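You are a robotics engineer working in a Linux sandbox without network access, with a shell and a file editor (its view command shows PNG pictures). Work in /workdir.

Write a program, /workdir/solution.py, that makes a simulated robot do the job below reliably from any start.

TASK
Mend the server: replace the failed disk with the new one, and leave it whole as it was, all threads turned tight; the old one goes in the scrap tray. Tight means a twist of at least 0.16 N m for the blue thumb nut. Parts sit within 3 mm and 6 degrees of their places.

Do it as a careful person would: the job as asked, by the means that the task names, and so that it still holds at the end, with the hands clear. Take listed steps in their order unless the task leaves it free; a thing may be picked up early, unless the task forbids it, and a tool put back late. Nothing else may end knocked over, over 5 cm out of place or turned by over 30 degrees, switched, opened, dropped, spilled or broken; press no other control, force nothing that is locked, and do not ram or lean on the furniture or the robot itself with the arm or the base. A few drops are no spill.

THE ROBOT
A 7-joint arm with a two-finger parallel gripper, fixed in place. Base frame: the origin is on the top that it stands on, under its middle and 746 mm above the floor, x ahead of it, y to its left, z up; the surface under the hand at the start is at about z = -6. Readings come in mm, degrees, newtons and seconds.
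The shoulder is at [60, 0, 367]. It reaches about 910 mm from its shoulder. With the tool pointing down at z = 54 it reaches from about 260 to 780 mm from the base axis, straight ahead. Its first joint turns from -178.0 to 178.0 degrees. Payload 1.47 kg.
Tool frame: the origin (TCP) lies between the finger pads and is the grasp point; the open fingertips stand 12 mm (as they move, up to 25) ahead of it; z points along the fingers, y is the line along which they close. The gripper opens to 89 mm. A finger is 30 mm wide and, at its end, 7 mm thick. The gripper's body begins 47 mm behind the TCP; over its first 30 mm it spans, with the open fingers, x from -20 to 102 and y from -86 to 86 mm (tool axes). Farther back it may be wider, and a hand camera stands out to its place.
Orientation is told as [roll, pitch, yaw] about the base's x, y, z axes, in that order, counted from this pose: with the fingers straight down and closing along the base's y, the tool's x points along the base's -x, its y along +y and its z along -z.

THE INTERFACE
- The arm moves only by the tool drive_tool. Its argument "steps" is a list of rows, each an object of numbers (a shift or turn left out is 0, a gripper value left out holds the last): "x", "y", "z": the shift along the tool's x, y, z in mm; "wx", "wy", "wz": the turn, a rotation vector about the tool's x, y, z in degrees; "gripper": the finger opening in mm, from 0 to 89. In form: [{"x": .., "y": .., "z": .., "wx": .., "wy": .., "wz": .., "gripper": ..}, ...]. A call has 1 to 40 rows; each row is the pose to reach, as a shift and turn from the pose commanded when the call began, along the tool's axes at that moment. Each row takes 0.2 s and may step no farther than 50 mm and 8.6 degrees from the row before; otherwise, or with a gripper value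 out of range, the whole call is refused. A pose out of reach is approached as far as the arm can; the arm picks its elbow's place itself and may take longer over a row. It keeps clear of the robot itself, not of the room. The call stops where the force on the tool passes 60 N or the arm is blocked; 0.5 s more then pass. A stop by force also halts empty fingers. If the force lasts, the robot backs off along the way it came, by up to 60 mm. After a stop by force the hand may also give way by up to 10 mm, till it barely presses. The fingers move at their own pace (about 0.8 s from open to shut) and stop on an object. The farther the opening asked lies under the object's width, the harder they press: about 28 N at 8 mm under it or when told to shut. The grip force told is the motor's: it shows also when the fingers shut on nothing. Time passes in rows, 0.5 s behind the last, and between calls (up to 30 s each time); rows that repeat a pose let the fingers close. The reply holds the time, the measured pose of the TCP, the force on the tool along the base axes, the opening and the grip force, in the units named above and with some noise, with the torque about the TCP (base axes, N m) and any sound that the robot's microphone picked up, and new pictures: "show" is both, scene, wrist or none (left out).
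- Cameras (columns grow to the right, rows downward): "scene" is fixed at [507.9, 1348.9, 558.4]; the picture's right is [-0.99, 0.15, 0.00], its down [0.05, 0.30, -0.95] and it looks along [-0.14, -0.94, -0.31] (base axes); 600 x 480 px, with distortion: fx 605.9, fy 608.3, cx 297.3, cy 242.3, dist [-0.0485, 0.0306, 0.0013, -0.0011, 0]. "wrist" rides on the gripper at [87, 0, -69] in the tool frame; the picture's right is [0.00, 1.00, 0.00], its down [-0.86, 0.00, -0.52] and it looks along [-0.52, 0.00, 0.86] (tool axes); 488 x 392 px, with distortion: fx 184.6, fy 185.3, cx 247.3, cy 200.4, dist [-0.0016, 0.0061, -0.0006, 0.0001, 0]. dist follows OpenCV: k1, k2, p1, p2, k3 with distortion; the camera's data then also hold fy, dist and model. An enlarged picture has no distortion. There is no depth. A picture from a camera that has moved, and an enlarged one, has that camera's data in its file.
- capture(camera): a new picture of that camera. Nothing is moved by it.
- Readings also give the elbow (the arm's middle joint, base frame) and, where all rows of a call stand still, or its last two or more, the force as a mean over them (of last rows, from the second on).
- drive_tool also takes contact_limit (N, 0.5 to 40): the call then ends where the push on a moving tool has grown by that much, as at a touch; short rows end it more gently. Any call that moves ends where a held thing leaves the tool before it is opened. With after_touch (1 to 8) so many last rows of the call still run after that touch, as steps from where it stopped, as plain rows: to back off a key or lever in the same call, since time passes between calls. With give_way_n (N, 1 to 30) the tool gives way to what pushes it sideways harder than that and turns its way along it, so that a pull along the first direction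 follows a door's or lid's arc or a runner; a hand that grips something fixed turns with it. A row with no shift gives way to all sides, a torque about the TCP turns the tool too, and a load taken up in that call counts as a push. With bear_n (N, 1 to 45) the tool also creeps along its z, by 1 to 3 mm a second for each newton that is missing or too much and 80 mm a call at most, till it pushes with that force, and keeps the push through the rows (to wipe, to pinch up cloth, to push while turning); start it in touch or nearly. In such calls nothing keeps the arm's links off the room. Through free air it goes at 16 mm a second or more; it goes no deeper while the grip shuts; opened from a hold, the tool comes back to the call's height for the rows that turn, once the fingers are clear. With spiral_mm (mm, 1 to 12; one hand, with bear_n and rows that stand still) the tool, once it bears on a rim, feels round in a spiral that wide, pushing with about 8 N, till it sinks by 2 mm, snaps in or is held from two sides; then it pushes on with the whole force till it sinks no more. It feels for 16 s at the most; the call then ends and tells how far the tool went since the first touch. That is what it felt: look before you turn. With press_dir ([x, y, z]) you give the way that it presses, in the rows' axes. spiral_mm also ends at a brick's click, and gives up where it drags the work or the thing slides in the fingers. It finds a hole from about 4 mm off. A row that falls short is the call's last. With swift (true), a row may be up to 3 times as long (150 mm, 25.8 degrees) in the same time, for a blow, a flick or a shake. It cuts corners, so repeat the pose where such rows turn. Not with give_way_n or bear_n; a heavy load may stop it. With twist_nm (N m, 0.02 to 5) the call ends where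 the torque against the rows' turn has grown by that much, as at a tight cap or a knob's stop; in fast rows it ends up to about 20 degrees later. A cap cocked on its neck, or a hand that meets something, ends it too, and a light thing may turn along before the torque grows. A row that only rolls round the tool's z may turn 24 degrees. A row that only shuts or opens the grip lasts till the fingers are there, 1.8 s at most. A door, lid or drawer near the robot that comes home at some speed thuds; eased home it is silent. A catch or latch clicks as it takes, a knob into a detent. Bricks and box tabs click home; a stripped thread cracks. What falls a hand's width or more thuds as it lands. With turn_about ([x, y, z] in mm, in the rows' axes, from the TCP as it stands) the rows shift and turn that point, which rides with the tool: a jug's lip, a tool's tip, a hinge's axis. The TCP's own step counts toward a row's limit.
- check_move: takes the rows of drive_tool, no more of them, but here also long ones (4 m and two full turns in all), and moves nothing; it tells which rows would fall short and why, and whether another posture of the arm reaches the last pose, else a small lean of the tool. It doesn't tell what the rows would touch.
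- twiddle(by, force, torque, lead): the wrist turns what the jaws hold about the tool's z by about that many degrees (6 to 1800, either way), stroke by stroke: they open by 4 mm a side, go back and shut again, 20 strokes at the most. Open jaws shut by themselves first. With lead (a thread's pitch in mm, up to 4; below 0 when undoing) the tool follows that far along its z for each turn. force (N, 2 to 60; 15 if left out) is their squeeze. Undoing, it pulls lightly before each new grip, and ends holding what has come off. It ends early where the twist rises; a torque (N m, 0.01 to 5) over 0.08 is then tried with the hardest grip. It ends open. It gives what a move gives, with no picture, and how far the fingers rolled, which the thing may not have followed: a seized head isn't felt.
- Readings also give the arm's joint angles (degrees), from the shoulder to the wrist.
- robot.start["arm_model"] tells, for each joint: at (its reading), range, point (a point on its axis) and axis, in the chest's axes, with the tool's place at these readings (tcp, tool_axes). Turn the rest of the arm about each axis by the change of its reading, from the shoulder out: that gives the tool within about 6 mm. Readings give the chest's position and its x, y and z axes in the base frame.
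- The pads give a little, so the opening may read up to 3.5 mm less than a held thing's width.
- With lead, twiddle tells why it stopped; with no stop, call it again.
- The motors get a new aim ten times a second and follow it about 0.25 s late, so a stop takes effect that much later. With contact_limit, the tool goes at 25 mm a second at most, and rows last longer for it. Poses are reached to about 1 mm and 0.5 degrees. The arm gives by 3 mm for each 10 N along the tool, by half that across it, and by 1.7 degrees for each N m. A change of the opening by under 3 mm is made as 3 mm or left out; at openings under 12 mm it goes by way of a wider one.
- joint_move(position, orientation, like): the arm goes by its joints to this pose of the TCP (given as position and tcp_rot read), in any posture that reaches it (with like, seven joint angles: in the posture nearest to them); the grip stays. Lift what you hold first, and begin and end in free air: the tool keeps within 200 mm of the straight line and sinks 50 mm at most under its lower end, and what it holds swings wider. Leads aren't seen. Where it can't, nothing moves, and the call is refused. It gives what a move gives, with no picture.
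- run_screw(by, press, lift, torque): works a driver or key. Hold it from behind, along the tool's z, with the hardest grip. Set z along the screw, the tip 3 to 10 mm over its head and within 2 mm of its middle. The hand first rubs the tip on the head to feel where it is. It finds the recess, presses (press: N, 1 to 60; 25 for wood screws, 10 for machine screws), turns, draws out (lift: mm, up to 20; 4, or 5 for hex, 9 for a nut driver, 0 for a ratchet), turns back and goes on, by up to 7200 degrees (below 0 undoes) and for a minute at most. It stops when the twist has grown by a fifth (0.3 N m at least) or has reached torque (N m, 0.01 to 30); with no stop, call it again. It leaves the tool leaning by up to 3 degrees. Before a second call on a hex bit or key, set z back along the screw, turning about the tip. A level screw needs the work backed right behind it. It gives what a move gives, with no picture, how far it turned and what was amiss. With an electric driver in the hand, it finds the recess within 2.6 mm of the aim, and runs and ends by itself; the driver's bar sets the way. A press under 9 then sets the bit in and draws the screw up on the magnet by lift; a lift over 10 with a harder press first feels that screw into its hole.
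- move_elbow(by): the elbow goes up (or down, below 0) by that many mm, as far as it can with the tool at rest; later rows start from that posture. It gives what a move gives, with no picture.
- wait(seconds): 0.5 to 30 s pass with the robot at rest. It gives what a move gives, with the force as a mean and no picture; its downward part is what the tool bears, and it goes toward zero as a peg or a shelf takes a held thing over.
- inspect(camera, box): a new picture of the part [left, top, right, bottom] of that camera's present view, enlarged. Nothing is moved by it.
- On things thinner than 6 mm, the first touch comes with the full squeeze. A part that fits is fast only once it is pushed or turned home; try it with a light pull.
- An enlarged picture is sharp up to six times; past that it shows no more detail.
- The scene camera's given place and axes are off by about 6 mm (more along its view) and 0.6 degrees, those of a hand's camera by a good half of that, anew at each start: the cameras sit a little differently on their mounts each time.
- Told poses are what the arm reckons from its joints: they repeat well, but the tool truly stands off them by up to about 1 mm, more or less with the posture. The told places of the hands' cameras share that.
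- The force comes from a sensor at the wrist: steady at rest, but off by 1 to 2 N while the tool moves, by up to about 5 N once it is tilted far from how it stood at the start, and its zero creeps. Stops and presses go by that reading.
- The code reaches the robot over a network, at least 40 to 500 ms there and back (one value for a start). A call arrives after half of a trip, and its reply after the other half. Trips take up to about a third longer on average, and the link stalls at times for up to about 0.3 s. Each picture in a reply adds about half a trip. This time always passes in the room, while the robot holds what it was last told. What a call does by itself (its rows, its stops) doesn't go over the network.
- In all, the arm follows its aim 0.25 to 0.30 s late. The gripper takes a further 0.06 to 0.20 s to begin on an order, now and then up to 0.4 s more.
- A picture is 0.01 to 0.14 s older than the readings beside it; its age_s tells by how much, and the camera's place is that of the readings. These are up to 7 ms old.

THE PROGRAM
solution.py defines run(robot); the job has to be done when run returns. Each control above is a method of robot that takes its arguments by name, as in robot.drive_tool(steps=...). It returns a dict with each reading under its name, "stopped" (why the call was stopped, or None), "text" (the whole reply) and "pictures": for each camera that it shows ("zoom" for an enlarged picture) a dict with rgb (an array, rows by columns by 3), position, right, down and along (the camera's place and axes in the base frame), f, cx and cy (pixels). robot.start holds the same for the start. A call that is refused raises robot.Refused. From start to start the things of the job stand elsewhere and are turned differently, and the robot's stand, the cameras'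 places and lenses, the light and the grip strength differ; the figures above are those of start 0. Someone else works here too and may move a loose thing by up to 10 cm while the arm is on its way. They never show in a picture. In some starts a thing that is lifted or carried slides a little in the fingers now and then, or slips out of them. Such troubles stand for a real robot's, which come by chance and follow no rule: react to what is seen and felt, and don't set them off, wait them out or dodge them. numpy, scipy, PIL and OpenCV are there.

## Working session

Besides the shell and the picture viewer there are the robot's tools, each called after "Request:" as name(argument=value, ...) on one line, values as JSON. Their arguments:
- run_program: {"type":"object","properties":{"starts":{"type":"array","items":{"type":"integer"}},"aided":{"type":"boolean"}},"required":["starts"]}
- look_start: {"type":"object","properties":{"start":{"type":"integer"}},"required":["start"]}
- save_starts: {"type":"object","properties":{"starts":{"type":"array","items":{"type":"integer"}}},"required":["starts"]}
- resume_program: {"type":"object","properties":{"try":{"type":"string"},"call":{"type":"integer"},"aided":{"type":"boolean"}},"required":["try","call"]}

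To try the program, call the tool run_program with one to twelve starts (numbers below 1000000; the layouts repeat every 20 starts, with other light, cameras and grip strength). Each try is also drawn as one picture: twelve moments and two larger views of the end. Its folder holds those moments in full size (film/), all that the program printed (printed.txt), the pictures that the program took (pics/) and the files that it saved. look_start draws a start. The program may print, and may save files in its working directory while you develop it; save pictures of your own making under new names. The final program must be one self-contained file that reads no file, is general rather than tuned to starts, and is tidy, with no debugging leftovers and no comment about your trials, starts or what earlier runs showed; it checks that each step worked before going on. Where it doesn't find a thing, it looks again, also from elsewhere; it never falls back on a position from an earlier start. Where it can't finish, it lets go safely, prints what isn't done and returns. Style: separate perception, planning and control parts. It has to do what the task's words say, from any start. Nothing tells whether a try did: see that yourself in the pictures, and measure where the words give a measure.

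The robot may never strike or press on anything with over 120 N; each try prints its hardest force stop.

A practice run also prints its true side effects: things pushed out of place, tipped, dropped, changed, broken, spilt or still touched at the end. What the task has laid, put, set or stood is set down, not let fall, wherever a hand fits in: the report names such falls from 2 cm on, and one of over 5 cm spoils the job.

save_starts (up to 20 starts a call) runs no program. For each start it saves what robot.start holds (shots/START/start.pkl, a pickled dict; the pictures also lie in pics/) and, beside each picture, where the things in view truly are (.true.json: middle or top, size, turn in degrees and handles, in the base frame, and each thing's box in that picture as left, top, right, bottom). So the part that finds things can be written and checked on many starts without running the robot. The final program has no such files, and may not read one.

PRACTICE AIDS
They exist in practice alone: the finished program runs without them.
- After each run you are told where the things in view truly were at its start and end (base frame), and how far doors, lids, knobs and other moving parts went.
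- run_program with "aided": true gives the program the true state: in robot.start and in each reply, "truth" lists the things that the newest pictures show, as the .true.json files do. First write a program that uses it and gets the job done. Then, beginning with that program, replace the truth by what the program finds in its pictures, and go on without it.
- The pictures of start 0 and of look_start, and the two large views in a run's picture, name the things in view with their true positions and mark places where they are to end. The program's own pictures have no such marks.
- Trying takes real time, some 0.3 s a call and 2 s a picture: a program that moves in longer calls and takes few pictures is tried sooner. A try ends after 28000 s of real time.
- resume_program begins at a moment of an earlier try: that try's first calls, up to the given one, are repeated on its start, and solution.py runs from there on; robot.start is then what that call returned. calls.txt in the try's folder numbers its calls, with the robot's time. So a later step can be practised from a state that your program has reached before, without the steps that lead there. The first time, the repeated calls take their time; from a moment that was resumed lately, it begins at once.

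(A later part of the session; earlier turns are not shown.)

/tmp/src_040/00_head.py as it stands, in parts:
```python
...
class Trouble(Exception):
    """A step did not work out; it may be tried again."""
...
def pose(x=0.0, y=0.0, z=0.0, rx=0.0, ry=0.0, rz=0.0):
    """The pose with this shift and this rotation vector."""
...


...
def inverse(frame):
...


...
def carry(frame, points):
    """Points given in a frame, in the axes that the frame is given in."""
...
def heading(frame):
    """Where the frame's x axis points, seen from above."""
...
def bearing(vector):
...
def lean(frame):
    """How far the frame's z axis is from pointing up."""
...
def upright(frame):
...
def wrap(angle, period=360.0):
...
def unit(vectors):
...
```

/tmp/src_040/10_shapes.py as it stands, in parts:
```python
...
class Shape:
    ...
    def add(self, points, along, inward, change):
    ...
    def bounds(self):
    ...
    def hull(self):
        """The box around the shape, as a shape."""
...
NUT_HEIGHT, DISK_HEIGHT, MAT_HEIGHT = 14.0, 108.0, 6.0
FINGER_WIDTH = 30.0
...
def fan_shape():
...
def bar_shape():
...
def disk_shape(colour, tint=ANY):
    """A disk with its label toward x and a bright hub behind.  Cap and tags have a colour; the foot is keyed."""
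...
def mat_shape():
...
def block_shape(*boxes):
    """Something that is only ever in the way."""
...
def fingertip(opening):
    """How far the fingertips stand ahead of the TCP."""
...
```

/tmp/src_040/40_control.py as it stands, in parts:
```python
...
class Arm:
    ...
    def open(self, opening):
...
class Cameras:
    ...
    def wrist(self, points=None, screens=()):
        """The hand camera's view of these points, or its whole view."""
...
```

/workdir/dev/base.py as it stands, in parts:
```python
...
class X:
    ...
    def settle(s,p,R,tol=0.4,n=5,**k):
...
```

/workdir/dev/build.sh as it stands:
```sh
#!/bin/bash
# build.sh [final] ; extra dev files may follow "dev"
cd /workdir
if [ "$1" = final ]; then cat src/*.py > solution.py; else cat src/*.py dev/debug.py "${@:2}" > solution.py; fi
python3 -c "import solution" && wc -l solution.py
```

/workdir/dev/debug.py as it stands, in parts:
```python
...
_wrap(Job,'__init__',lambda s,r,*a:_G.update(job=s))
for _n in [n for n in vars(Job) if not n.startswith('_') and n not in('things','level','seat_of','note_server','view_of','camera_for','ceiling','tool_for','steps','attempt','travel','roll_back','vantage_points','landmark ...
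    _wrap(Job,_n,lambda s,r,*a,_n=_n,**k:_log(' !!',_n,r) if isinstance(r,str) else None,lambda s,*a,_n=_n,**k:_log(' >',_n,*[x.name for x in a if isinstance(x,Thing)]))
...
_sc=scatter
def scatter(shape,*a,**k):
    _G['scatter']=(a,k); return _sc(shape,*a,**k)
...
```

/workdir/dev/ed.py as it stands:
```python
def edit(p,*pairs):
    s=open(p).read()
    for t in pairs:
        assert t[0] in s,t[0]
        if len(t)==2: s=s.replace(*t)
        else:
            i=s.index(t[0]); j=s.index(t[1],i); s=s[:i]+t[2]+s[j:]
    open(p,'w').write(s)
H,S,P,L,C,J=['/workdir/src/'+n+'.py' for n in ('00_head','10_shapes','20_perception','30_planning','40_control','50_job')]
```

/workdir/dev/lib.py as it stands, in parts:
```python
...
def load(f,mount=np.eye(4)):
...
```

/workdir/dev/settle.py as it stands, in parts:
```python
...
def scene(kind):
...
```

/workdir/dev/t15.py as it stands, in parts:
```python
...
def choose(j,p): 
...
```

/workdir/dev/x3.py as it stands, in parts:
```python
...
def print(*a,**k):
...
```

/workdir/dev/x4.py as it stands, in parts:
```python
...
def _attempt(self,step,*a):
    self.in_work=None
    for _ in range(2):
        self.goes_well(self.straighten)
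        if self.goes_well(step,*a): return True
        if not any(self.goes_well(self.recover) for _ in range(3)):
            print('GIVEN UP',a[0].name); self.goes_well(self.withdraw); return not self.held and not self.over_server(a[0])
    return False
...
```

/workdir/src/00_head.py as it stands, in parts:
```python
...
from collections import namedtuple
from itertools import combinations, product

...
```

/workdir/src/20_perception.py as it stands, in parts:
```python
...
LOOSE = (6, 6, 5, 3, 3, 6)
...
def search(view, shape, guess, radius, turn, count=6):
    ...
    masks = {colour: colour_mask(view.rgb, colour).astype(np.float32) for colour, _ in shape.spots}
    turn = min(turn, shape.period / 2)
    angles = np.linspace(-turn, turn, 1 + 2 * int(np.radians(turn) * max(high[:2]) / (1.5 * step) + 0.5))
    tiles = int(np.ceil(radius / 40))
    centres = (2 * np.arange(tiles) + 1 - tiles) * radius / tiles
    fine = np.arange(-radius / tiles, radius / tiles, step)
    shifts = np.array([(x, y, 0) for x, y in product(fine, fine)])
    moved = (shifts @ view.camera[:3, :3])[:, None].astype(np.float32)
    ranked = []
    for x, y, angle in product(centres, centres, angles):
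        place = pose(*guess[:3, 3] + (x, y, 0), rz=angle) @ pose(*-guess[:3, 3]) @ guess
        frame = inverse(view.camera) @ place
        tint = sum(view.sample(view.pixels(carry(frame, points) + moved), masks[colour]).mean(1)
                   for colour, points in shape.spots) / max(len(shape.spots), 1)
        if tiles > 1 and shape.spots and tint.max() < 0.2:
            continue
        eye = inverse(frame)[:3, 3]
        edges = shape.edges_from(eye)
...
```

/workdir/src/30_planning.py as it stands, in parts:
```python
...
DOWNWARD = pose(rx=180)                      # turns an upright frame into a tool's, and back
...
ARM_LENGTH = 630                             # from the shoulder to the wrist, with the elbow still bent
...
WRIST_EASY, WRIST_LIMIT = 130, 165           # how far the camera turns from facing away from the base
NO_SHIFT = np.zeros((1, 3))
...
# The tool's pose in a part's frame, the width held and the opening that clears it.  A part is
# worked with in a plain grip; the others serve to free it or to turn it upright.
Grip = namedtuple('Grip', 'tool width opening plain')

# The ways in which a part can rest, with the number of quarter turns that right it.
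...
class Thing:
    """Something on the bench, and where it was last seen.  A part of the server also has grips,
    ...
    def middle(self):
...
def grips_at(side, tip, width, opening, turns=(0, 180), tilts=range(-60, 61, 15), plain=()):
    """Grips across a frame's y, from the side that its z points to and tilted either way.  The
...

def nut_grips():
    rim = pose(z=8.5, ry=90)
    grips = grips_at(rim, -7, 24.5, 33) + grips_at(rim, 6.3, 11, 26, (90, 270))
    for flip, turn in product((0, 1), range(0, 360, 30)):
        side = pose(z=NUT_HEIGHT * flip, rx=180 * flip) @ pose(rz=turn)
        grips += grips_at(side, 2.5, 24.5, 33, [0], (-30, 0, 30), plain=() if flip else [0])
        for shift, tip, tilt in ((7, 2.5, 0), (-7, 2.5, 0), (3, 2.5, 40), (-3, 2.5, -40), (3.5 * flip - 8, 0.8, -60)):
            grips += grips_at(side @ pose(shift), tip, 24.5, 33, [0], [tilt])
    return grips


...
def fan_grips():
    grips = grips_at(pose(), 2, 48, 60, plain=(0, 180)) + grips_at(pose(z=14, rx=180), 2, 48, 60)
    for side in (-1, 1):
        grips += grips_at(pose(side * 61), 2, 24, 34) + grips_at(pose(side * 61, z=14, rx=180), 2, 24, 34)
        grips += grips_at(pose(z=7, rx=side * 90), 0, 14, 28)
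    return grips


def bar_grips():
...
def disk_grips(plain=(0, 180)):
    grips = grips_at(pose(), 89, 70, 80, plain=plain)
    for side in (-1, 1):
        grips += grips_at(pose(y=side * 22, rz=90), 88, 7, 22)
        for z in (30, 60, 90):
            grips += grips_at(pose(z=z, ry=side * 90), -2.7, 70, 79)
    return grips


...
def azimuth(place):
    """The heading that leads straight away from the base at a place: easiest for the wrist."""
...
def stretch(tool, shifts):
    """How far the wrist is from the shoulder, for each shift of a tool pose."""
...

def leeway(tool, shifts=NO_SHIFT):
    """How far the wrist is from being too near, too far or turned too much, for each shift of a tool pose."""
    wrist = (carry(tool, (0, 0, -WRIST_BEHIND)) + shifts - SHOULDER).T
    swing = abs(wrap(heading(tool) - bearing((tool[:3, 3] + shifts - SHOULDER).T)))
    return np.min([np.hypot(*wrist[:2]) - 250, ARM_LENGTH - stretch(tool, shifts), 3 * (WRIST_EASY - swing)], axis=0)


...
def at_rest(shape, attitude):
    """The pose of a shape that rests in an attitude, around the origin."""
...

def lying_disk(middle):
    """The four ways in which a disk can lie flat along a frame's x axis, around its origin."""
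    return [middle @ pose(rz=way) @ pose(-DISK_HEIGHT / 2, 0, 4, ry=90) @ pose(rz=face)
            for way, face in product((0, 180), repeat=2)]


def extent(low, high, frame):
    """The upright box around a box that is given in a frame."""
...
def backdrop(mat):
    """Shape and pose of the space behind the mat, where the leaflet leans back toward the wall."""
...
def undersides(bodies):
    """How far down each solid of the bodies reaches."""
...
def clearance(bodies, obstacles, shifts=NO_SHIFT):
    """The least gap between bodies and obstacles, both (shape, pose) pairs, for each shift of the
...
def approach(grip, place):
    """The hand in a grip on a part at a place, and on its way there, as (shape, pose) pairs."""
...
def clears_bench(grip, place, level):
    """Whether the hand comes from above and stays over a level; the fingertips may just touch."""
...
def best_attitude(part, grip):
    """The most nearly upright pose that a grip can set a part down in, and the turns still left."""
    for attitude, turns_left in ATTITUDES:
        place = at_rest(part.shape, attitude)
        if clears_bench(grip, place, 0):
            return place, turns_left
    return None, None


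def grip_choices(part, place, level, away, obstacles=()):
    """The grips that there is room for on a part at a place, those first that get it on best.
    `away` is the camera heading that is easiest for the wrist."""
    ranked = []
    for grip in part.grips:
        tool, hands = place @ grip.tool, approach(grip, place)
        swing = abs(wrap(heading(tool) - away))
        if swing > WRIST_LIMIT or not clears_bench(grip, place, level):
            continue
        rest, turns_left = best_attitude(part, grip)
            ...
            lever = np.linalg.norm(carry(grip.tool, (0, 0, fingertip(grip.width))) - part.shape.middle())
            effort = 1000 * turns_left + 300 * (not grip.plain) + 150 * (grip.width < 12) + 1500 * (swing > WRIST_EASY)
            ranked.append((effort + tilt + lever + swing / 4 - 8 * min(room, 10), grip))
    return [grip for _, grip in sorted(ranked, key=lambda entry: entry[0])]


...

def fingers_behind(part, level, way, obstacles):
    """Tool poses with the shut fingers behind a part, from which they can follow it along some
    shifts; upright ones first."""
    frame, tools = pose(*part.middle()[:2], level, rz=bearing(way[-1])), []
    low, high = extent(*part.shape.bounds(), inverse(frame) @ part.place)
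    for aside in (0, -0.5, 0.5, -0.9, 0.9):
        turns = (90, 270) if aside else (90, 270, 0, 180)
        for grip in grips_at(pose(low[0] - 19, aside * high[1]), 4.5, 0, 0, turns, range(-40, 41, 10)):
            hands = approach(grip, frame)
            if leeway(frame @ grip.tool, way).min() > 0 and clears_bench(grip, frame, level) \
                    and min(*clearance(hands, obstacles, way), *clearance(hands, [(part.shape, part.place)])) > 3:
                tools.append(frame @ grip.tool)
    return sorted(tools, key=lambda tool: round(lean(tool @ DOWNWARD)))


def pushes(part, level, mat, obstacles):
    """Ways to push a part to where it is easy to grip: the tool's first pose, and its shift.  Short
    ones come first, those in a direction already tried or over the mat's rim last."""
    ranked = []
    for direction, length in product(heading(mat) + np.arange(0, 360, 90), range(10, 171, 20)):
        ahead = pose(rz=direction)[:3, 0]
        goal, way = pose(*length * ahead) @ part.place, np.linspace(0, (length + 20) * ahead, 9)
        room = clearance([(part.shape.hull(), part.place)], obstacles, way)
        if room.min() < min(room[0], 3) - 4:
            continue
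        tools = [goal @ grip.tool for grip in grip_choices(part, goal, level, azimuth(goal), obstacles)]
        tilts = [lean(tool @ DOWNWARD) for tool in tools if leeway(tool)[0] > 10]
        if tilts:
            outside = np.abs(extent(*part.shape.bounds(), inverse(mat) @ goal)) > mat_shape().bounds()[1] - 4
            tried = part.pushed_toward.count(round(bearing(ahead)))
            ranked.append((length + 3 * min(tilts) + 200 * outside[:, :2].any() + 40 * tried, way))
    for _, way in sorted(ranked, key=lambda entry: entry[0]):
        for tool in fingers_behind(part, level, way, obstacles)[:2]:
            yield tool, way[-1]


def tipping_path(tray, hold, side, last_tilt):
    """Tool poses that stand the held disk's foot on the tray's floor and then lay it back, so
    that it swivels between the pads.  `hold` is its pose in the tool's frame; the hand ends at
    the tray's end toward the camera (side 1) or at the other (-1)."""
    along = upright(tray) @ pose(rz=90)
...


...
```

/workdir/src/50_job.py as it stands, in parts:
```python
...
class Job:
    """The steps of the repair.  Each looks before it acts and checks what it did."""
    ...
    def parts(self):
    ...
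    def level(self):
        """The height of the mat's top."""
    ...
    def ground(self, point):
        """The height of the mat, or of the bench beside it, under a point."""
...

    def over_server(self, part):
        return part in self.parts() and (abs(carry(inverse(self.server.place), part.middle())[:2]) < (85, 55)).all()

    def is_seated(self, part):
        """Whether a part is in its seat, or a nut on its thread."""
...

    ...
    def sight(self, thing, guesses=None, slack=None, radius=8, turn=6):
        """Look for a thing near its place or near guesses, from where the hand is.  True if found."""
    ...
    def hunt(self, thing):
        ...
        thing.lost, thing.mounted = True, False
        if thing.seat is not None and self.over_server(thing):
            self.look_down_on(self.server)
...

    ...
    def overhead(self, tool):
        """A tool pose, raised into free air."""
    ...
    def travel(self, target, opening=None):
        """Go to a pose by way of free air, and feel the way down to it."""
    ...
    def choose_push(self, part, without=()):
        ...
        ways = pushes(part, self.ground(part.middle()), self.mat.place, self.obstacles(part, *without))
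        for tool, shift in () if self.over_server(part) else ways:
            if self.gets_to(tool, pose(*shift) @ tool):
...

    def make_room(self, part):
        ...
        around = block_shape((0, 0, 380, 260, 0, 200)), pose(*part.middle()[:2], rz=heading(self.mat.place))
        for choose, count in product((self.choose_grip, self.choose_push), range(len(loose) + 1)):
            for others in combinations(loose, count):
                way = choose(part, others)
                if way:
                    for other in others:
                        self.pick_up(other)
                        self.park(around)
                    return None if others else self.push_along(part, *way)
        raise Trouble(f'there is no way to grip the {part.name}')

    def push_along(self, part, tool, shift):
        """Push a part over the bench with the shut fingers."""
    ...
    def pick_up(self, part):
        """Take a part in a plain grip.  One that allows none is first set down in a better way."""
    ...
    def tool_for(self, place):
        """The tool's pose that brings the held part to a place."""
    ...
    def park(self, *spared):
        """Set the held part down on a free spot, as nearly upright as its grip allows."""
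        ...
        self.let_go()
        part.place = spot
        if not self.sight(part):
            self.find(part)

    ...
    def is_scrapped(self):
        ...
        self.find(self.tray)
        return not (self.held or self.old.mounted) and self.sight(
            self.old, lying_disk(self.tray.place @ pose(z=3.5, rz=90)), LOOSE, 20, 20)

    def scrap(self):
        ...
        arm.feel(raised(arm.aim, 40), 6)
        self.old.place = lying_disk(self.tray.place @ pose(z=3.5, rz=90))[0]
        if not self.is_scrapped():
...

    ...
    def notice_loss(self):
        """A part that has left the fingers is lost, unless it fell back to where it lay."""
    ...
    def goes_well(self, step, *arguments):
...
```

```bash
cd /workdir; cp -r src /tmp/src_041; cat > /tmp/e.py <<'E'
exec(open('/workdir/dev/ed.py').read())
edit(L,('''# worked with in a plain grip; the others serve to free it or to turn it upright.
Grip = namedtuple('Grip', 'tool width opening plain')
''','''# worked with in a plain grip; the others serve to free it or to turn it upright.  The cant is the
# turn by which the pads are out of square with the part.
Grip = namedtuple('Grip', 'tool width opening plain cant', defaults=[None])
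'''),
('''def nut_grips():''','''def canted_grips(side, width, thickness, cant):
    """Grips over opposite edges of a slab round a frame's origin, for when it leans about the frame's x."""
    sine, cosine = np.sin(np.radians(cant)), np.cos(np.radians(cant))
    across, lower_edge = round(width * cosine + thickness * sine), (thickness * cosine - width * sine) / 2
    return [grip._replace(cant=side @ pose(rx=way) @ inverse(side)) for way in (-cant, cant)
            for grip in grips_at(side @ pose(rx=way), lower_edge - 3 - thickness / 3, across, across + 10)]


def nut_grips():'''),
('''        grips += grips_at(pose(z=7, rx=side * 90), 0, 14, 28)
''','''        grips += grips_at(pose(z=7, rx=side * 90), 0, 14, 28)
    for x, flip in product((-26, 0, 26), (0, 180)):
        grips += canted_grips(pose(x, z=7, rx=flip), 48, 14, 28)
'''),
('''            grips += grips_at(pose(z=z, ry=side * 90), -2.7, 70, 79)
''','''            face = pose(z=z, ry=side * 90)
            grips += grips_at(face, -2.7, 70, 79) + canted_grips(face, 70, 7, 20)
'''),
('for z in (30, 60, 90):','for z in (15, 40, 65, 90):'),
('''def scatter(''','''def settled(shape, place, level):
    """The pose that a leaning shape sinks to on a level."""
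    up = place[2, :3]
    face = np.sign(up) * (np.arange(3) == abs(up).argmax())
    turn = unit(np.cross(face, up)) * np.degrees(np.arccos(min(face @ up, 1)))
    return pose(*carry(place, shape.middle())[:2], level) @ at_rest(shape, place @ pose(0, 0, 0, *turn))


def scatter('''),
('''        place = at_rest(part.shape, attitude)
        if clears''','''        place = at_rest(part.shape, attitude if grip.cant is None else attitude @ inverse(grip.cant))
        if clears'''),
('''            effort = 1000 * turns_left + 300 * (not grip.plain) + 150 * (grip.width < 12) + 1500 * (swing > WRIST_EASY)
''','''            flimsy = grip.width < 12 or grip.cant is not None
            effort = 1000 * turns_left + 300 * (not grip.plain) + 150 * flimsy + 1500 * (swing > WRIST_EASY)
'''),
('''def leeway(tool, shifts=NO_SHIFT):''','''def leeway(tool, shifts=NO_SHIFT, nearest=250):'''),
('''    return np.min([np.hypot(*wrist[:2]) - 250, ARM_LENGTH - stretch(tool, shifts), 3 * (WRIST_EASY - swing)], axis=0)
''','''    return np.min([np.hypot(*wrist[:2]) - nearest, ARM_LENGTH - stretch(tool, shifts), 3 * (WRIST_EASY - swing)], 0)
'''),
('''    for aside in (0, -0.5, 0.5, -0.9, 0.9):
''','''    for tip, aside in product([4.5] + [high[2] / 2] * int(high[2] > 20), (0, -0.5, 0.5, -0.9, 0.9)):
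'''),
('aside * high[1]), 4.5, 0, 0,','aside * high[1]), tip, 0, 0,'),
('leeway(frame @ grip.tool, way).min()','leeway(frame @ grip.tool, way, 190).min()'),
('''pose(*length * ahead) @ part.place, np''','''pose(*length * ahead) @ flat, np'''),
('''    ranked = []
    for direction, length''','''    ranked, flat = [], settled(part.shape, part.place, level)
    for direction, length'''),
('if leeway(tool)[0] > 10]','if leeway(tool, nearest=190)[0] > 10]'),
)
edit(J,('''        part.place = spot
''','''        part.place = settled(part.shape, spot, self.ground(spot[:3, 3]))
'''))
E
python3 /tmp/e.py; export OMP_NUM_THREADS=1; python3 dev/cover.py disk > /tmp/o1 & python3 dev/cover.py fan > /tmp/o2; wait; python3 dev/cover.py bar > /tmp/o3; cat /tmp/o1 /tmp/o2 /tmp/o3 | sed 's/  */ /g'
```

```text
disk Counter({'grip': 122, 'push': 16, 'none': 8}) 123s push plan max 6.3s
23 [135. -6. 23.] up [-0.77 0.63 -0. ] base [ 414. -261.]
27 [114. 0. 34.] up [ 0.23 -0.97 0. ] base [-435. -112.]
33 [15. 53. 34.] up [-0.22 -0.98 -0. ] base [-429. -183.]
58 [-65. -52. 34.] up [-0.17 0.99 -0. ] base [ 487. -253.]
68 [249. 1. 22.] up [ 0.89 -0.45 -0.02] base [-388. -115.]
69 [ 66. 157. 3.] up [-0.99 -0.11 0.03] base [ 396. -223.]
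108 [175. 174. 1.] up [-1. -0.07 -0.04] base [-483. -168.]
121 [-30. -53. 34.] up [0.19 0.98 0. ] base [ 421. -204.]
fan Counter({'grip': 106, 'push': 32, 'none': 11}) 148s push plan max 5.7s
26 [228. 14. 30.] up [-0.3 0.03 0.95] base [432. -89.]
33 [151. -14. 28.] up [0.24 0.54 0.81] base [-429. -183.]
42 [91. 33. 23.] up [-0. -0.89 0.45] base [ 447. -122.]
49 [157. -21. 29.] up [ 0.24 -0.6 0.76] base [-461. -174.]
64 [125. -43. 27.] up [ 0.24 -0.49 0.84] base [ 470. -150.]
67 [104. 57. 7.] up [ 0. -0. 1.] base [ 479. -239.]
82 [153. -26. 30.] up [ 0.22 -0.69 0.69] base [-464. -244.]
113 [150. -22. 27.] up [ 0.25 -0.48 0.84] base [-481. -193.]
122 [ 75. 161. 6.] up [ 0.07 -0.05 1. ] base [ 448. -124.]
132 [106. 43. 7.] up [-0. 0. -1.] base [ 499. -147.]
146 [183. -62. 21.] up [ 0. -0.72 -0.69] base [ 470. -160.]
bar Counter({'grip': 128, 'push': 11, 'none': 10}) 51s push plan max 5.2s
15 [-49. -20. 96.] up [ 0. -0.97 0.25] base [ 480. -131.]
24 [125. 22. 12.] up [-0. -1. -0.] base [ 392. -274.]
34 [ 81. -56. 12.] up [ 0. -1. 0.05] base [ 454. -277.]
46 [118. -48. 12.] up [ 0. -1. -0.] base [ 459. -244.]
64 [125. -37. 12.] up [-0. -1. 0.] base [ 470. -150.]
69 [102. -55. 5.] up [-0. 0. 1.] base [ 396. -223.]
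93 [226. -10. 22.] up [-0.13 -0.57 0.81] base [461. -98.]
104 [89. 65. 5.] up [0. 0. 1.] base [-463. -124.]
134 [149. -33. 27.] up [-0.24 0.85 0.46] base [ 480. -149.]
139 [ 86. -58. 5.] up [0. 0. 1.] base [-404. -158.]
```

```bash
cd /workdir; cat > /tmp/e.py <<'E'
exec(open('/workdir/dev/ed.py').read())
edit(L,('def fingers_behind(','def tipping_path(','''def fingers_behind(part, level, way, obstacles):
    """Tool poses with the shut fingers behind a part, from which they can follow it along some
    shifts; upright ones first."""
    frame, body = pose(*part.middle()[:2], level, rz=bearing(way[-1])), [(part.shape, part.place)]
    (back, _, _), (_, flank, top) = extent(*part.shape.bounds(), inverse(frame) @ part.place)
    slants = [(0, 0)] + [slant for tilt in (10, 20, 30, 40) for slant in ((tilt, 0), (-tilt, 0), (0, -tilt))]
    asides = [0] + [side * aside for aside in (flank / 2, flank - 2, flank + 6) for side in (-1, 1)]
    tips = block_shape((0, 0, FINGER_WIDTH, 14, -20, fingertip(0)))
    for slant, height, aside, turn in product(slants, [4.5, top / 2][:1 + int(top > 20)], asides, (90, 270, 0, 180)):
        foot = pose(back - 20, aside, height + FINGER_WIDTH / 2 * np.sin(np.radians(np.hypot(*slant))), *slant)
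        grip = Grip(foot @ pose(z=fingertip(0), rz=turn) @ DOWNWARD, 0, 0, False)
        tool, hands = frame @ grip.tool, approach(grip, frame)
        if leeway(tool, way, 190).min() > 0 and clearance([(tips, tool)], body, way).min() < -3 \\
                and clearance(hands, body)[0] > 3 and clearance(hands, obstacles, way).min() > 3 \\
                and clears_bench(grip, frame, level):
            yield tool


def push_ways(part, level, mat, obstacles):
    """Rows of shifts that bring a part to where it is easy to grip.  Short ones come first, those
    in a direction already tried or over the mat's rim last."""
    ranked, flat = [], settled(part.shape, part.place, level)
    for direction, length in product(heading(mat) + np.arange(0, 360, 90), range(10, 171, 20)):
        ahead = pose(rz=direction)[:3, 0]
        goal, way = pose(*length * ahead) @ flat, np.linspace(0, (length + 20) * ahead, 9)
        room = clearance([(part.shape.hull(), part.place)], obstacles, way)
        if room.min() < min(room[0], 3) - 4:
            continue
        tools = [goal @ grip.tool for grip in grip_choices(part, goal, level, azimuth(goal), obstacles)]
        tilts = [lean(tool @ DOWNWARD) for tool in tools if leeway(tool, nearest=220)[0] > 10]
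        if tilts:
            outside = np.abs(extent(*part.shape.bounds(), inverse(mat) @ goal)) > mat_shape().bounds()[1] - 4
            tried = part.pushed_toward.count(round(bearing(ahead)))
            ranked.append((length + 3 * min(tilts) + 200 * outside[:, :2].any() + 40 * tried, way))
    return [way for _, way in sorted(ranked, key=lambda entry: entry[0])]


def pushes(part, level, mat, obstacles):
    """Ways to push a part clear, best first: the tool's first pose, and its shift."""
    barred = []
    for way in push_ways(part, level, mat, obstacles):
        if all(way[-1] @ shift < shift @ shift for shift in barred):
            tools = list(islice(fingers_behind(part, level, way, obstacles), 3))
            barred += [] if tools else [way[-1]]
            yield from ((tool, way[-1]) for tool in tools)


'''),
('''            face = pose(z=z, ry=side * 90)
            grips += grips_at(face, -2.7, 70, 79) + canted_grips(face, 70, 7, 20)
''','''            face, edge = pose(z=z, ry=side * 90), pose(z=z, rx=side * 90) @ pose(rz=90)
            grips += grips_at(face, -2.7, 70, 79) + canted_grips(face, 70, 7, 20)
            grips += grips_at(edge, 12, 7, 22, tilts=(-45, 0, 45))
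'''))
edit(H,('import combinations, product','import combinations, islice, product'))
edit(J,('''        for choose, count in product((self.choose_grip, self.choose_push), range(len(loose) + 1)):
            for others in combinations(loose, count):
                way = choose(part, others)
                if way:
                    for other in others:
                        self.pick_up(other)
                        self.park(around)
                    return None if others else self.push_along(part, *way)
        raise Trouble(f'there is no way to grip the {part.name}')
''','''        choose = next((choose for choose in (self.choose_grip, self.choose_push) if choose(part, loose)), None)
        if not choose:
            raise Trouble(f'there is no way to grip the {part.name}')
        for others in (others for count in range(len(loose) + 1) for others in combinations(loose, count)):
            way = choose(part, others)
            if way:
                for other in others:
                    self.pick_up(other)
                    self.park(around)
                return None if others else self.push_along(part, *way)
'''))
E
python3 /tmp/e.py; export OMP_NUM_THREADS=1; python3 dev/cover.py disk > /tmp/o1 & python3 dev/cover.py fan > /tmp/o2; wait; python3 dev/cover.py bar > /tmp/o3; cat /tmp/o1 /tmp/o2 /tmp/o3 | sed 's/  */ /g'
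```

```text
disk Counter({'grip': 124, 'none': 18, 'push': 4}) 105s push plan max 5.0s
8 [ 56. -85. 3.] up [ 1. -0. -0.] base [ 499. -204.]
22 [84. 92. 3.] up [ 1. -0. -0.] base [-483. -287.]
23 [135. -6. 23.] up [-0.77 0.63 -0. ] base [ 414. -261.]
32 [ 41. -90. 3.] up [-1. -0. 0.] base [ 475. -245.]
33 [15. 53. 34.] up [-0.22 -0.98 -0. ] base [-429. -183.]
45 [-16. 103. 3.] up [-1. -0. 0.] base [-412. -277.]
53 [54. 87. 3.] up [-1. -0. 0.] base [-503. -147.]
57 [ 53. -94. 3.] up [ 1. 0. -0.] base [-451. -175.]
58 [-65. -52. 34.] up [-0.17 0.99 -0. ] base [ 487. -253.]
61 [-24. 125. 3.] up [ 1. -0. 0.] base [-447. -226.]
65 [ 16. 100. 3.] up [-1. -0. 0.] base [-390. -127.]
68 [249. 1. 22.] up [ 0.89 -0.45 -0.02] base [-388. -115.]
69 [ 66. 157. 3.] up [-0.99 -0.11 0.03] base [ 396. -223.]
93 [-37. -82. 3.] up [ 1. 0. -0.] base [461. -98.]
108 [175. 174. 1.] up [-1. -0.07 -0.04] base [-483. -168.]
116 [-42. -92. 3.] up [-1. -0. 0.] base [ 449. -178.]
121 [-30. -53. 34.] up [0.19 0.98 0. ] base [ 421. -204.]
135 [ 19. -95. 3.] up [-1. 0. 0.] base [ 480. -288.]
fan Counter({'grip': 106, 'push': 32, 'none': 11}) 118s push plan max 4.1s
19 [77. 78. 7.] up [-0. -0. 1.] base [ 460. -269.]
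26 [228. 14. 30.] up [-0.3 0.03 0.95] base [432. -89.]
33 [151. -14. 28.] up [0.24 0.54 0.81] base [-429. -183.]
42 [91. 33. 23.] up [-0. -0.89 0.45] base [ 447. -122.]
49 [157. -21. 29.] up [ 0.24 -0.6 0.76] base [-461. -174.]
64 [125. -43. 27.] up [ 0.24 -0.49 0.84] base [ 470. -150.]
82 [153. -26. 30.] up [ 0.22 -0.69 0.69] base [-464. -244.]
113 [150. -22. 27.] up [ 0.25 -0.48 0.84] base [-481. -193.]
122 [ 75. 161. 6.] up [ 0.07 -0.05 1. ] base [ 448. -124.]
132 [106. 43. 7.] up [-0. 0. -1.] base [ 499. -147.]
146 [183. -62. 21.] up [ 0. -0.72 -0.69] base [ 470. -160.]
bar Counter({'grip': 128, 'none': 12, 'push': 9}) 43s push plan max 3.9s
15 [-49. -20. 96.] up [ 0. -0.97 0.25] base [ 480. -131.]
24 [125. 22. 12.] up [-0. -1. -0.] base [ 392. -274.]
34 [ 81. -56. 12.] up [ 0. -1. 0.05] base [ 454. -277.]
35 [-11. 64. 5.] up [ 0. -0. 1.] base [-428. -189.]
46 [118. -48. 12.] up [ 0. -1. -0.] base [ 459. -244.]
50 [ 15. -59. 5.] up [-0. 0. 1.] base [ 387. -199.]
64 [125. -37. 12.] up [-0. -1. 0.] base [ 470. -150.]
69 [102. -55. 5.] up [-0. 0. 1.] base [ 396. -223.]
93 [226. -10. 22.] up [-0.13 -0.57 0.81] base [461. -98.]
104 [89. 65. 5.] up [0. 0. 1.] base [-463. -124.]
134 [149. -33. 27.] up [-0.24 0.85 0.46] base [ 480. -149.]
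139 [ 86. -58. 5.] up [0. 0. 1.] base [-404. -158.]
```

```bash
cd /workdir; sed -i 's/\[4.5, top \/ 2\]/[4, top \/ 2]/; s/body, way).min() < -3/body, way).min() < -2/' src/30_planning.py; cat > dev/cov1.py <<'E'
__name__='x'
exec(open('/workdir/dev/settle.py').read())
def case(kind,K):
    T=pickle.load(open(f'/tmp/settle_{kind}.pkl','rb')); rng=np.random.default_rng(1)
    for k,p in enumerate(T):
        base=np.array([rng.choice([-1,1])*rng.uniform(385,503),-rng.uniform(88,313)])
        srv=inverse(pose(*base,rz=bearing(-base)+rng.uniform(-50,50))); mat=srv@pose(y=10)
        if k==K: break
    obs=[(s,srv@q) for s,q in scene(kind).values()]+[backdrop(mat)]
    part={'disk':lambda:Thing('d',disk_shape('grey'),disk_grips([0])),'fan':lambda:Thing('f',fan_shape(),fan_grips()),'bar':lambda:Thing('b',bar_shape(),bar_grips())}[kind]()
    part.place=srv@p; return part,srv,mat,obs
for a in sys.argv[1:]:
    kind,K=a.split(':'); part,srv,mat,obs=case(kind,int(K)); print(a,'extent',np.round(extent(*part.shape.bounds(),inverse(srv)@part.place)).tolist()); seen=set()
    for w in push_ways(part,0,mat,obs):
        d=round(wrap(bearing(w[-1])-heading(srv)))
        if d in seen: continue
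        seen.add(d); t=next(fingers_behind(part,0,w,obs),None)
        print('   dir',d,'len',round(np.linalg.norm(w[-1])),None if t is None else ((inverse(srv)@t)[:3,3].round(),(inverse(srv)@t)[:3,2]))
E
python3 dev/cov1.py disk:33 disk:58 disk:121 disk:23 bar:35 bar:50 bar:104 bar:139 bar:69 bar:34 bar:46 fan:132 fan:19 fan:42
```

```text
disk:33 extent [[-38.0, 42.0, -1.0], [69.0, 64.0, 69.0]]
   dir 90 len 70 None
   dir 0 len 110 (array([-58.,  66.,  61.]), array([ 0.  , -0.17, -0.98]))
   dir -180 len 110 (array([89., 66., 61.]), array([ 0.  , -0.17, -0.98]))
disk:58 extent [[-119.0, -61.0, -1.0], [-11.0, -42.0, 70.0]]
   dir -90 len 30 (array([-121.,  -22.,   61.]), array([ 0.17,  0.  , -0.98]))
   dir -180 len 50 (array([  9., -71.,  61.]), array([-0.  ,  0.17, -0.98]))
   dir 0 len 130 (array([-139.,  -71.,   61.]), array([-0.  ,  0.17, -0.98]))
disk:121 extent [[-84.0, -63.0, -1.0], [24.0, -42.0, 69.0]]
   dir -90 len 70 (array([-105.,  -22.,   63.]), array([ 0.64,  0.  , -0.77]))
   dir -180 len 90 (array([ 44., -77.,  32.]), array([-0.  ,  0.34, -0.94]))
disk:23 extent [[77.0, -44.0, -2.0], [193.0, 32.0, 48.0]]
bar:35 extent [[-79.0, 52.0, -0.0], [56.0, 77.0, 10.0]]
   dir -180 len 70 (array([76., 87., 30.]), array([ 0.  , -0.17, -0.98]))
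   dir 0 len 90 (array([-99.,  87.,  30.]), array([ 0.  , -0.17, -0.98]))
   dir 90 len 50 None
bar:50 extent [[-52.0, -74.0, -0.0], [83.0, -44.0, 10.0]]
   dir 180 len 110 (array([103., -74.,  32.]), array([-0.  ,  0.34, -0.94]))
   dir -90 len 90 None
bar:104 extent [[21.0, 37.0, -0.0], [157.0, 92.0, 10.0]]
   dir 90 len 30 None
bar:139 extent [[22.0, -101.0, -0.0], [150.0, -15.0, 10.0]]
bar:69 extent [[42.0, -106.0, -0.0], [162.0, -4.0, 10.0]]
bar:34 extent [[15.0, -83.0, -0.0], [146.0, -30.0, 24.0]]
bar:46 extent [[59.0, -88.0, -0.0], [177.0, -7.0, 24.0]]
fan:132 extent [[69.0, -27.0, -0.0], [143.0, 114.0, 14.0]]
fan:19 extent [[6.0, 31.0, -0.0], [148.0, 125.0, 14.0]]
   dir 90 len 30 None
fan:42 extent [[63.0, -36.0, -1.0], [119.0, 102.0, 48.0]]
   dir 90 len 70 None
```

```bash
cd /workdir; cat > /tmp/e.py <<'E'
exec(open('/workdir/dev/ed.py').read())
edit(L,('''    for direction, length in product(heading(mat) + np.arange(0, 360, 90), range(10, 171, 20)):
        ahead = pose(rz=direction)[:3, 0]
''','''    axes = [heading(mat), bearing(flat[:3, abs(flat[2, :3]).argmin()])]
    askew = abs(wrap(axes[1] - axes[0], 90)) > 12
    for axis, turn, length in product(axes[:1 + int(askew)], range(0, 360, 90), range(10, 171, 20)):
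        ahead = pose(rz=axis + turn)[:3, 0]
'''),
('''    """Rows of shifts that bring a part to where it is easy to grip.  Short ones come first, those
    in a direction already tried or over the mat's rim last."""''','''    """Rows of shifts, along the mat's axes or a part's own, that bring the part to where it is easy to
    grip.  Short ones come first, those in a direction already tried or over the mat's rim last."""'''))
E
python3 /tmp/e.py; export OMP_NUM_THREADS=1; python3 dev/cover.py disk > /tmp/o1 & python3 dev/cover.py fan > /tmp/o2; wait; python3 dev/cover.py bar > /tmp/o3; cat /tmp/o1 /tmp/o2 /tmp/o3 | sed 's/  */ /g'
```

```text
disk Counter({'grip': 124, 'push': 15, 'none': 7}) 116s push plan max 10.4s
23 [135. -6. 23.] up [-0.77 0.63 -0. ] base [ 414. -261.]
33 [15. 53. 34.] up [-0.22 -0.98 -0. ] base [-429. -183.]
58 [-65. -52. 34.] up [-0.17 0.99 -0. ] base [ 487. -253.]
68 [249. 1. 22.] up [ 0.89 -0.45 -0.02] base [-388. -115.]
69 [ 66. 157. 3.] up [-0.99 -0.11 0.03] base [ 396. -223.]
108 [175. 174. 1.] up [-1. -0.07 -0.04] base [-483. -168.]
121 [-30. -53. 34.] up [0.19 0.98 0. ] base [ 421. -204.]
fan Counter({'grip': 106, 'push': 34, 'none': 9}) 152s push plan max 10.3s
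26 [228. 14. 30.] up [-0.3 0.03 0.95] base [432. -89.]
33 [151. -14. 28.] up [0.24 0.54 0.81] base [-429. -183.]
42 [91. 33. 23.] up [-0. -0.89 0.45] base [ 447. -122.]
49 [157. -21. 29.] up [ 0.24 -0.6 0.76] base [-461. -174.]
64 [125. -43. 27.] up [ 0.24 -0.49 0.84] base [ 470. -150.]
82 [153. -26. 30.] up [ 0.22 -0.69 0.69] base [-464. -244.]
113 [150. -22. 27.] up [ 0.25 -0.48 0.84] base [-481. -193.]
132 [106. 43. 7.] up [-0. 0. -1.] base [ 499. -147.]
146 [183. -62. 21.] up [ 0. -0.72 -0.69] base [ 470. -160.]
bar Counter({'grip': 128, 'push': 13, 'none': 8}) 51s push plan max 4.0s
15 [-49. -20. 96.] up [ 0. -0.97 0.25] base [ 480. -131.]
24 [125. 22. 12.] up [-0. -1. -0.] base [ 392. -274.]
46 [118. -48. 12.] up [ 0. -1. -0.] base [ 459. -244.]
64 [125. -37. 12.] up [-0. -1. 0.] base [ 470. -150.]
69 [102. -55. 5.] up [-0. 0. 1.] base [ 396. -223.]
93 [226. -10. 22.] up [-0.13 -0.57 0.81] base [461. -98.]
134 [149. -33. 27.] up [-0.24 0.85 0.46] base [ 480. -149.]
139 [ 86. -58. 5.] up [0. 0. 1.] base [-404. -158.]
```

```bash
cd /workdir; cat > /tmp/e.py <<'E'
exec(open('/workdir/dev/ed.py').read())
edit(J,('''    def over_server(self, part):
        return part in self.parts() and (abs(carry(inverse(self.server.place), part.middle())[:2]) < (85, 55)).all()
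''','''    def is_over(self, part, thing, margin=7):
        """Whether a part's middle is within a thing's outline, grown by a margin."""
        return (abs(carry(inverse(thing.place), part.middle())) < thing.shape.bounds()[1] + margin)[:2].all()
'''),
('if thing.seat is not None and self.over_server(thing):','if thing.seat is not None and self.is_over(thing, self.server):'),
('for tool, shift in () if self.over_server(part) else ways:','for tool, shift in () if self.is_over(part, self.server, -4) else ways:'),
('self.over_server(part)','self.is_over(part, self.server)'),
('''        return not (self.held or self.old.mounted) and self.sight(
            self.old, lying_disk(self.tray.place @ pose(z=3.5, rz=90)), LOOSE, 20, 20)
''','''        if self.held or self.old.mounted:
            return False
        seen = self.sight(self.old, lying_disk(self.tray.place), LOOSE, 20, 20) or self.sight(self.old)
        return seen and self.in_tray(self.old)
'''),
('self.old.place = lying_disk(self.tray.place @ pose(z=3.5, rz=90))[0]','self.old.place = lying_disk(self.tray.place)[0]'),
('''    def is_seated(self, part):''','''    def in_tray(self, part):
        return self.is_over(part, self.tray, -15) and undersides([(part.shape, part.place)])[0] < self.level() + 10

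    def is_seated(self, part):'''),
)
edit(L,('''def lying_disk(middle):
    """The four ways in which a disk can lie flat along a frame's x axis, around its origin."""
    return [middle @ pose(rz=way) @ pose(-DISK_HEIGHT / 2, 0, 4, ry=90) @ pose(rz=face)
            for way, face in product((0, 180), repeat=2)]
''','''def lying_disk(tray):
    """The four ways in which a disk can lie flat along the middle of the tray."""
    return [tray @ pose(rz=90 + way) @ pose(-DISK_HEIGHT / 2, 0, 7.5, ry=90) @ pose(rz=face)
            for way, face in product((0, 180), repeat=2)]
'''))
E
python3 /tmp/e.py; sed -i 's/(85,55)/(75,44)/' dev/cover.py; sed -i "s/'over_server'/'is_over','in_tray'/" dev/debug.py; sed -i 's/self.over_server(a\[0\])/self.is_over(a[0],self.server)/' dev/x4.py; python3 dev/cov1.py bar:139 bar:69 bar:46 bar:24 fan:132 disk:23
```

```text
bar:139 extent [[22.0, -101.0, -0.0], [150.0, -15.0, 10.0]]
   dir -151 len 70 None
bar:69 extent [[42.0, -106.0, -0.0], [162.0, -4.0, 10.0]]
   dir -142 len 50 None
bar:46 extent [[59.0, -88.0, -0.0], [177.0, -7.0, 24.0]]
   dir -147 len 150 None
bar:24 extent [[95.0, -42.0, -0.0], [154.0, 87.0, 24.0]]
   dir 112 len 90 None
fan:132 extent [[69.0, -27.0, -0.0], [143.0, 114.0, 14.0]]
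disk:23 extent [[77.0, -44.0, -2.0], [193.0, 32.0, 48.0]]
```

```bash
cd /workdir; cat > dev/x7.py <<'E'

# ---- experiment: disks let fall over the cluttered zone
_X=dict(rng=None,n={})
_pick=Job.pick_up
def _pick2(j,p):
    _pick(j,p)
    if _X['rng'] is None: _X['rng']=np.random.default_rng(int(abs(j.robot.start['pictures']['scene']['position'][0])*10))
    u=_X['rng'].uniform
    if p not in j.disks or _X.get('in') or _X['n'].get(p,0)>=(3 if p is j.new else 1): return
    _X['n'][p]=_X['n'].get(p,0)+1
    s=(inverse(j.server.place)@j.stand.place)[:2,3]
    if p is j.old: x,y=s*u(0,1.7); rz=u(0,1)*90*np.sign(u(-1,1))
    else:
        k=u(0,1); x,y=s*(u(.75,1.25) if k<.65 else u(-.3,.7))+(0,u(-35,35)); rz=u(-50,50)
    j.travel(j.overhead(j.tool_for(j.server.place@pose(x,y,rz=rz-heading(j.grip.tool)))))
    w=j.arm.opening; j.arm.open(w+16); j.arm.open(max(w-12,0)); _X['forced']=True
    raise Trouble('FORCED '+p.name)
Job.pick_up=_pick2
_steps=Job.steps
Job.steps=lambda j:_steps(j)[:10]
def _attempt(self,step,*a):
    self.in_work=None; left=3
    while left:
        self.goes_well(self.straighten); _X['forced']=False
        if self.goes_well(step,*a): return True
        left=3 if _X['forced'] else left-1
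        _X['in']=True
        if not any(self.goes_well(self.recover) for _ in range(2)): self.notice_loss()
        _X['in']=False
    return False
Job.attempt=_attempt
E
sed -i "s/def _gd(g): return f\"w{g.width} /def _gd(g): return f\"w{g.width}{'' if g.cant is None else ' CANT'} /" dev/debug.py; dev/build.sh dev dev/x7.py; awk 'length>120' src/*.py
```

```text
2252 solution.py
```

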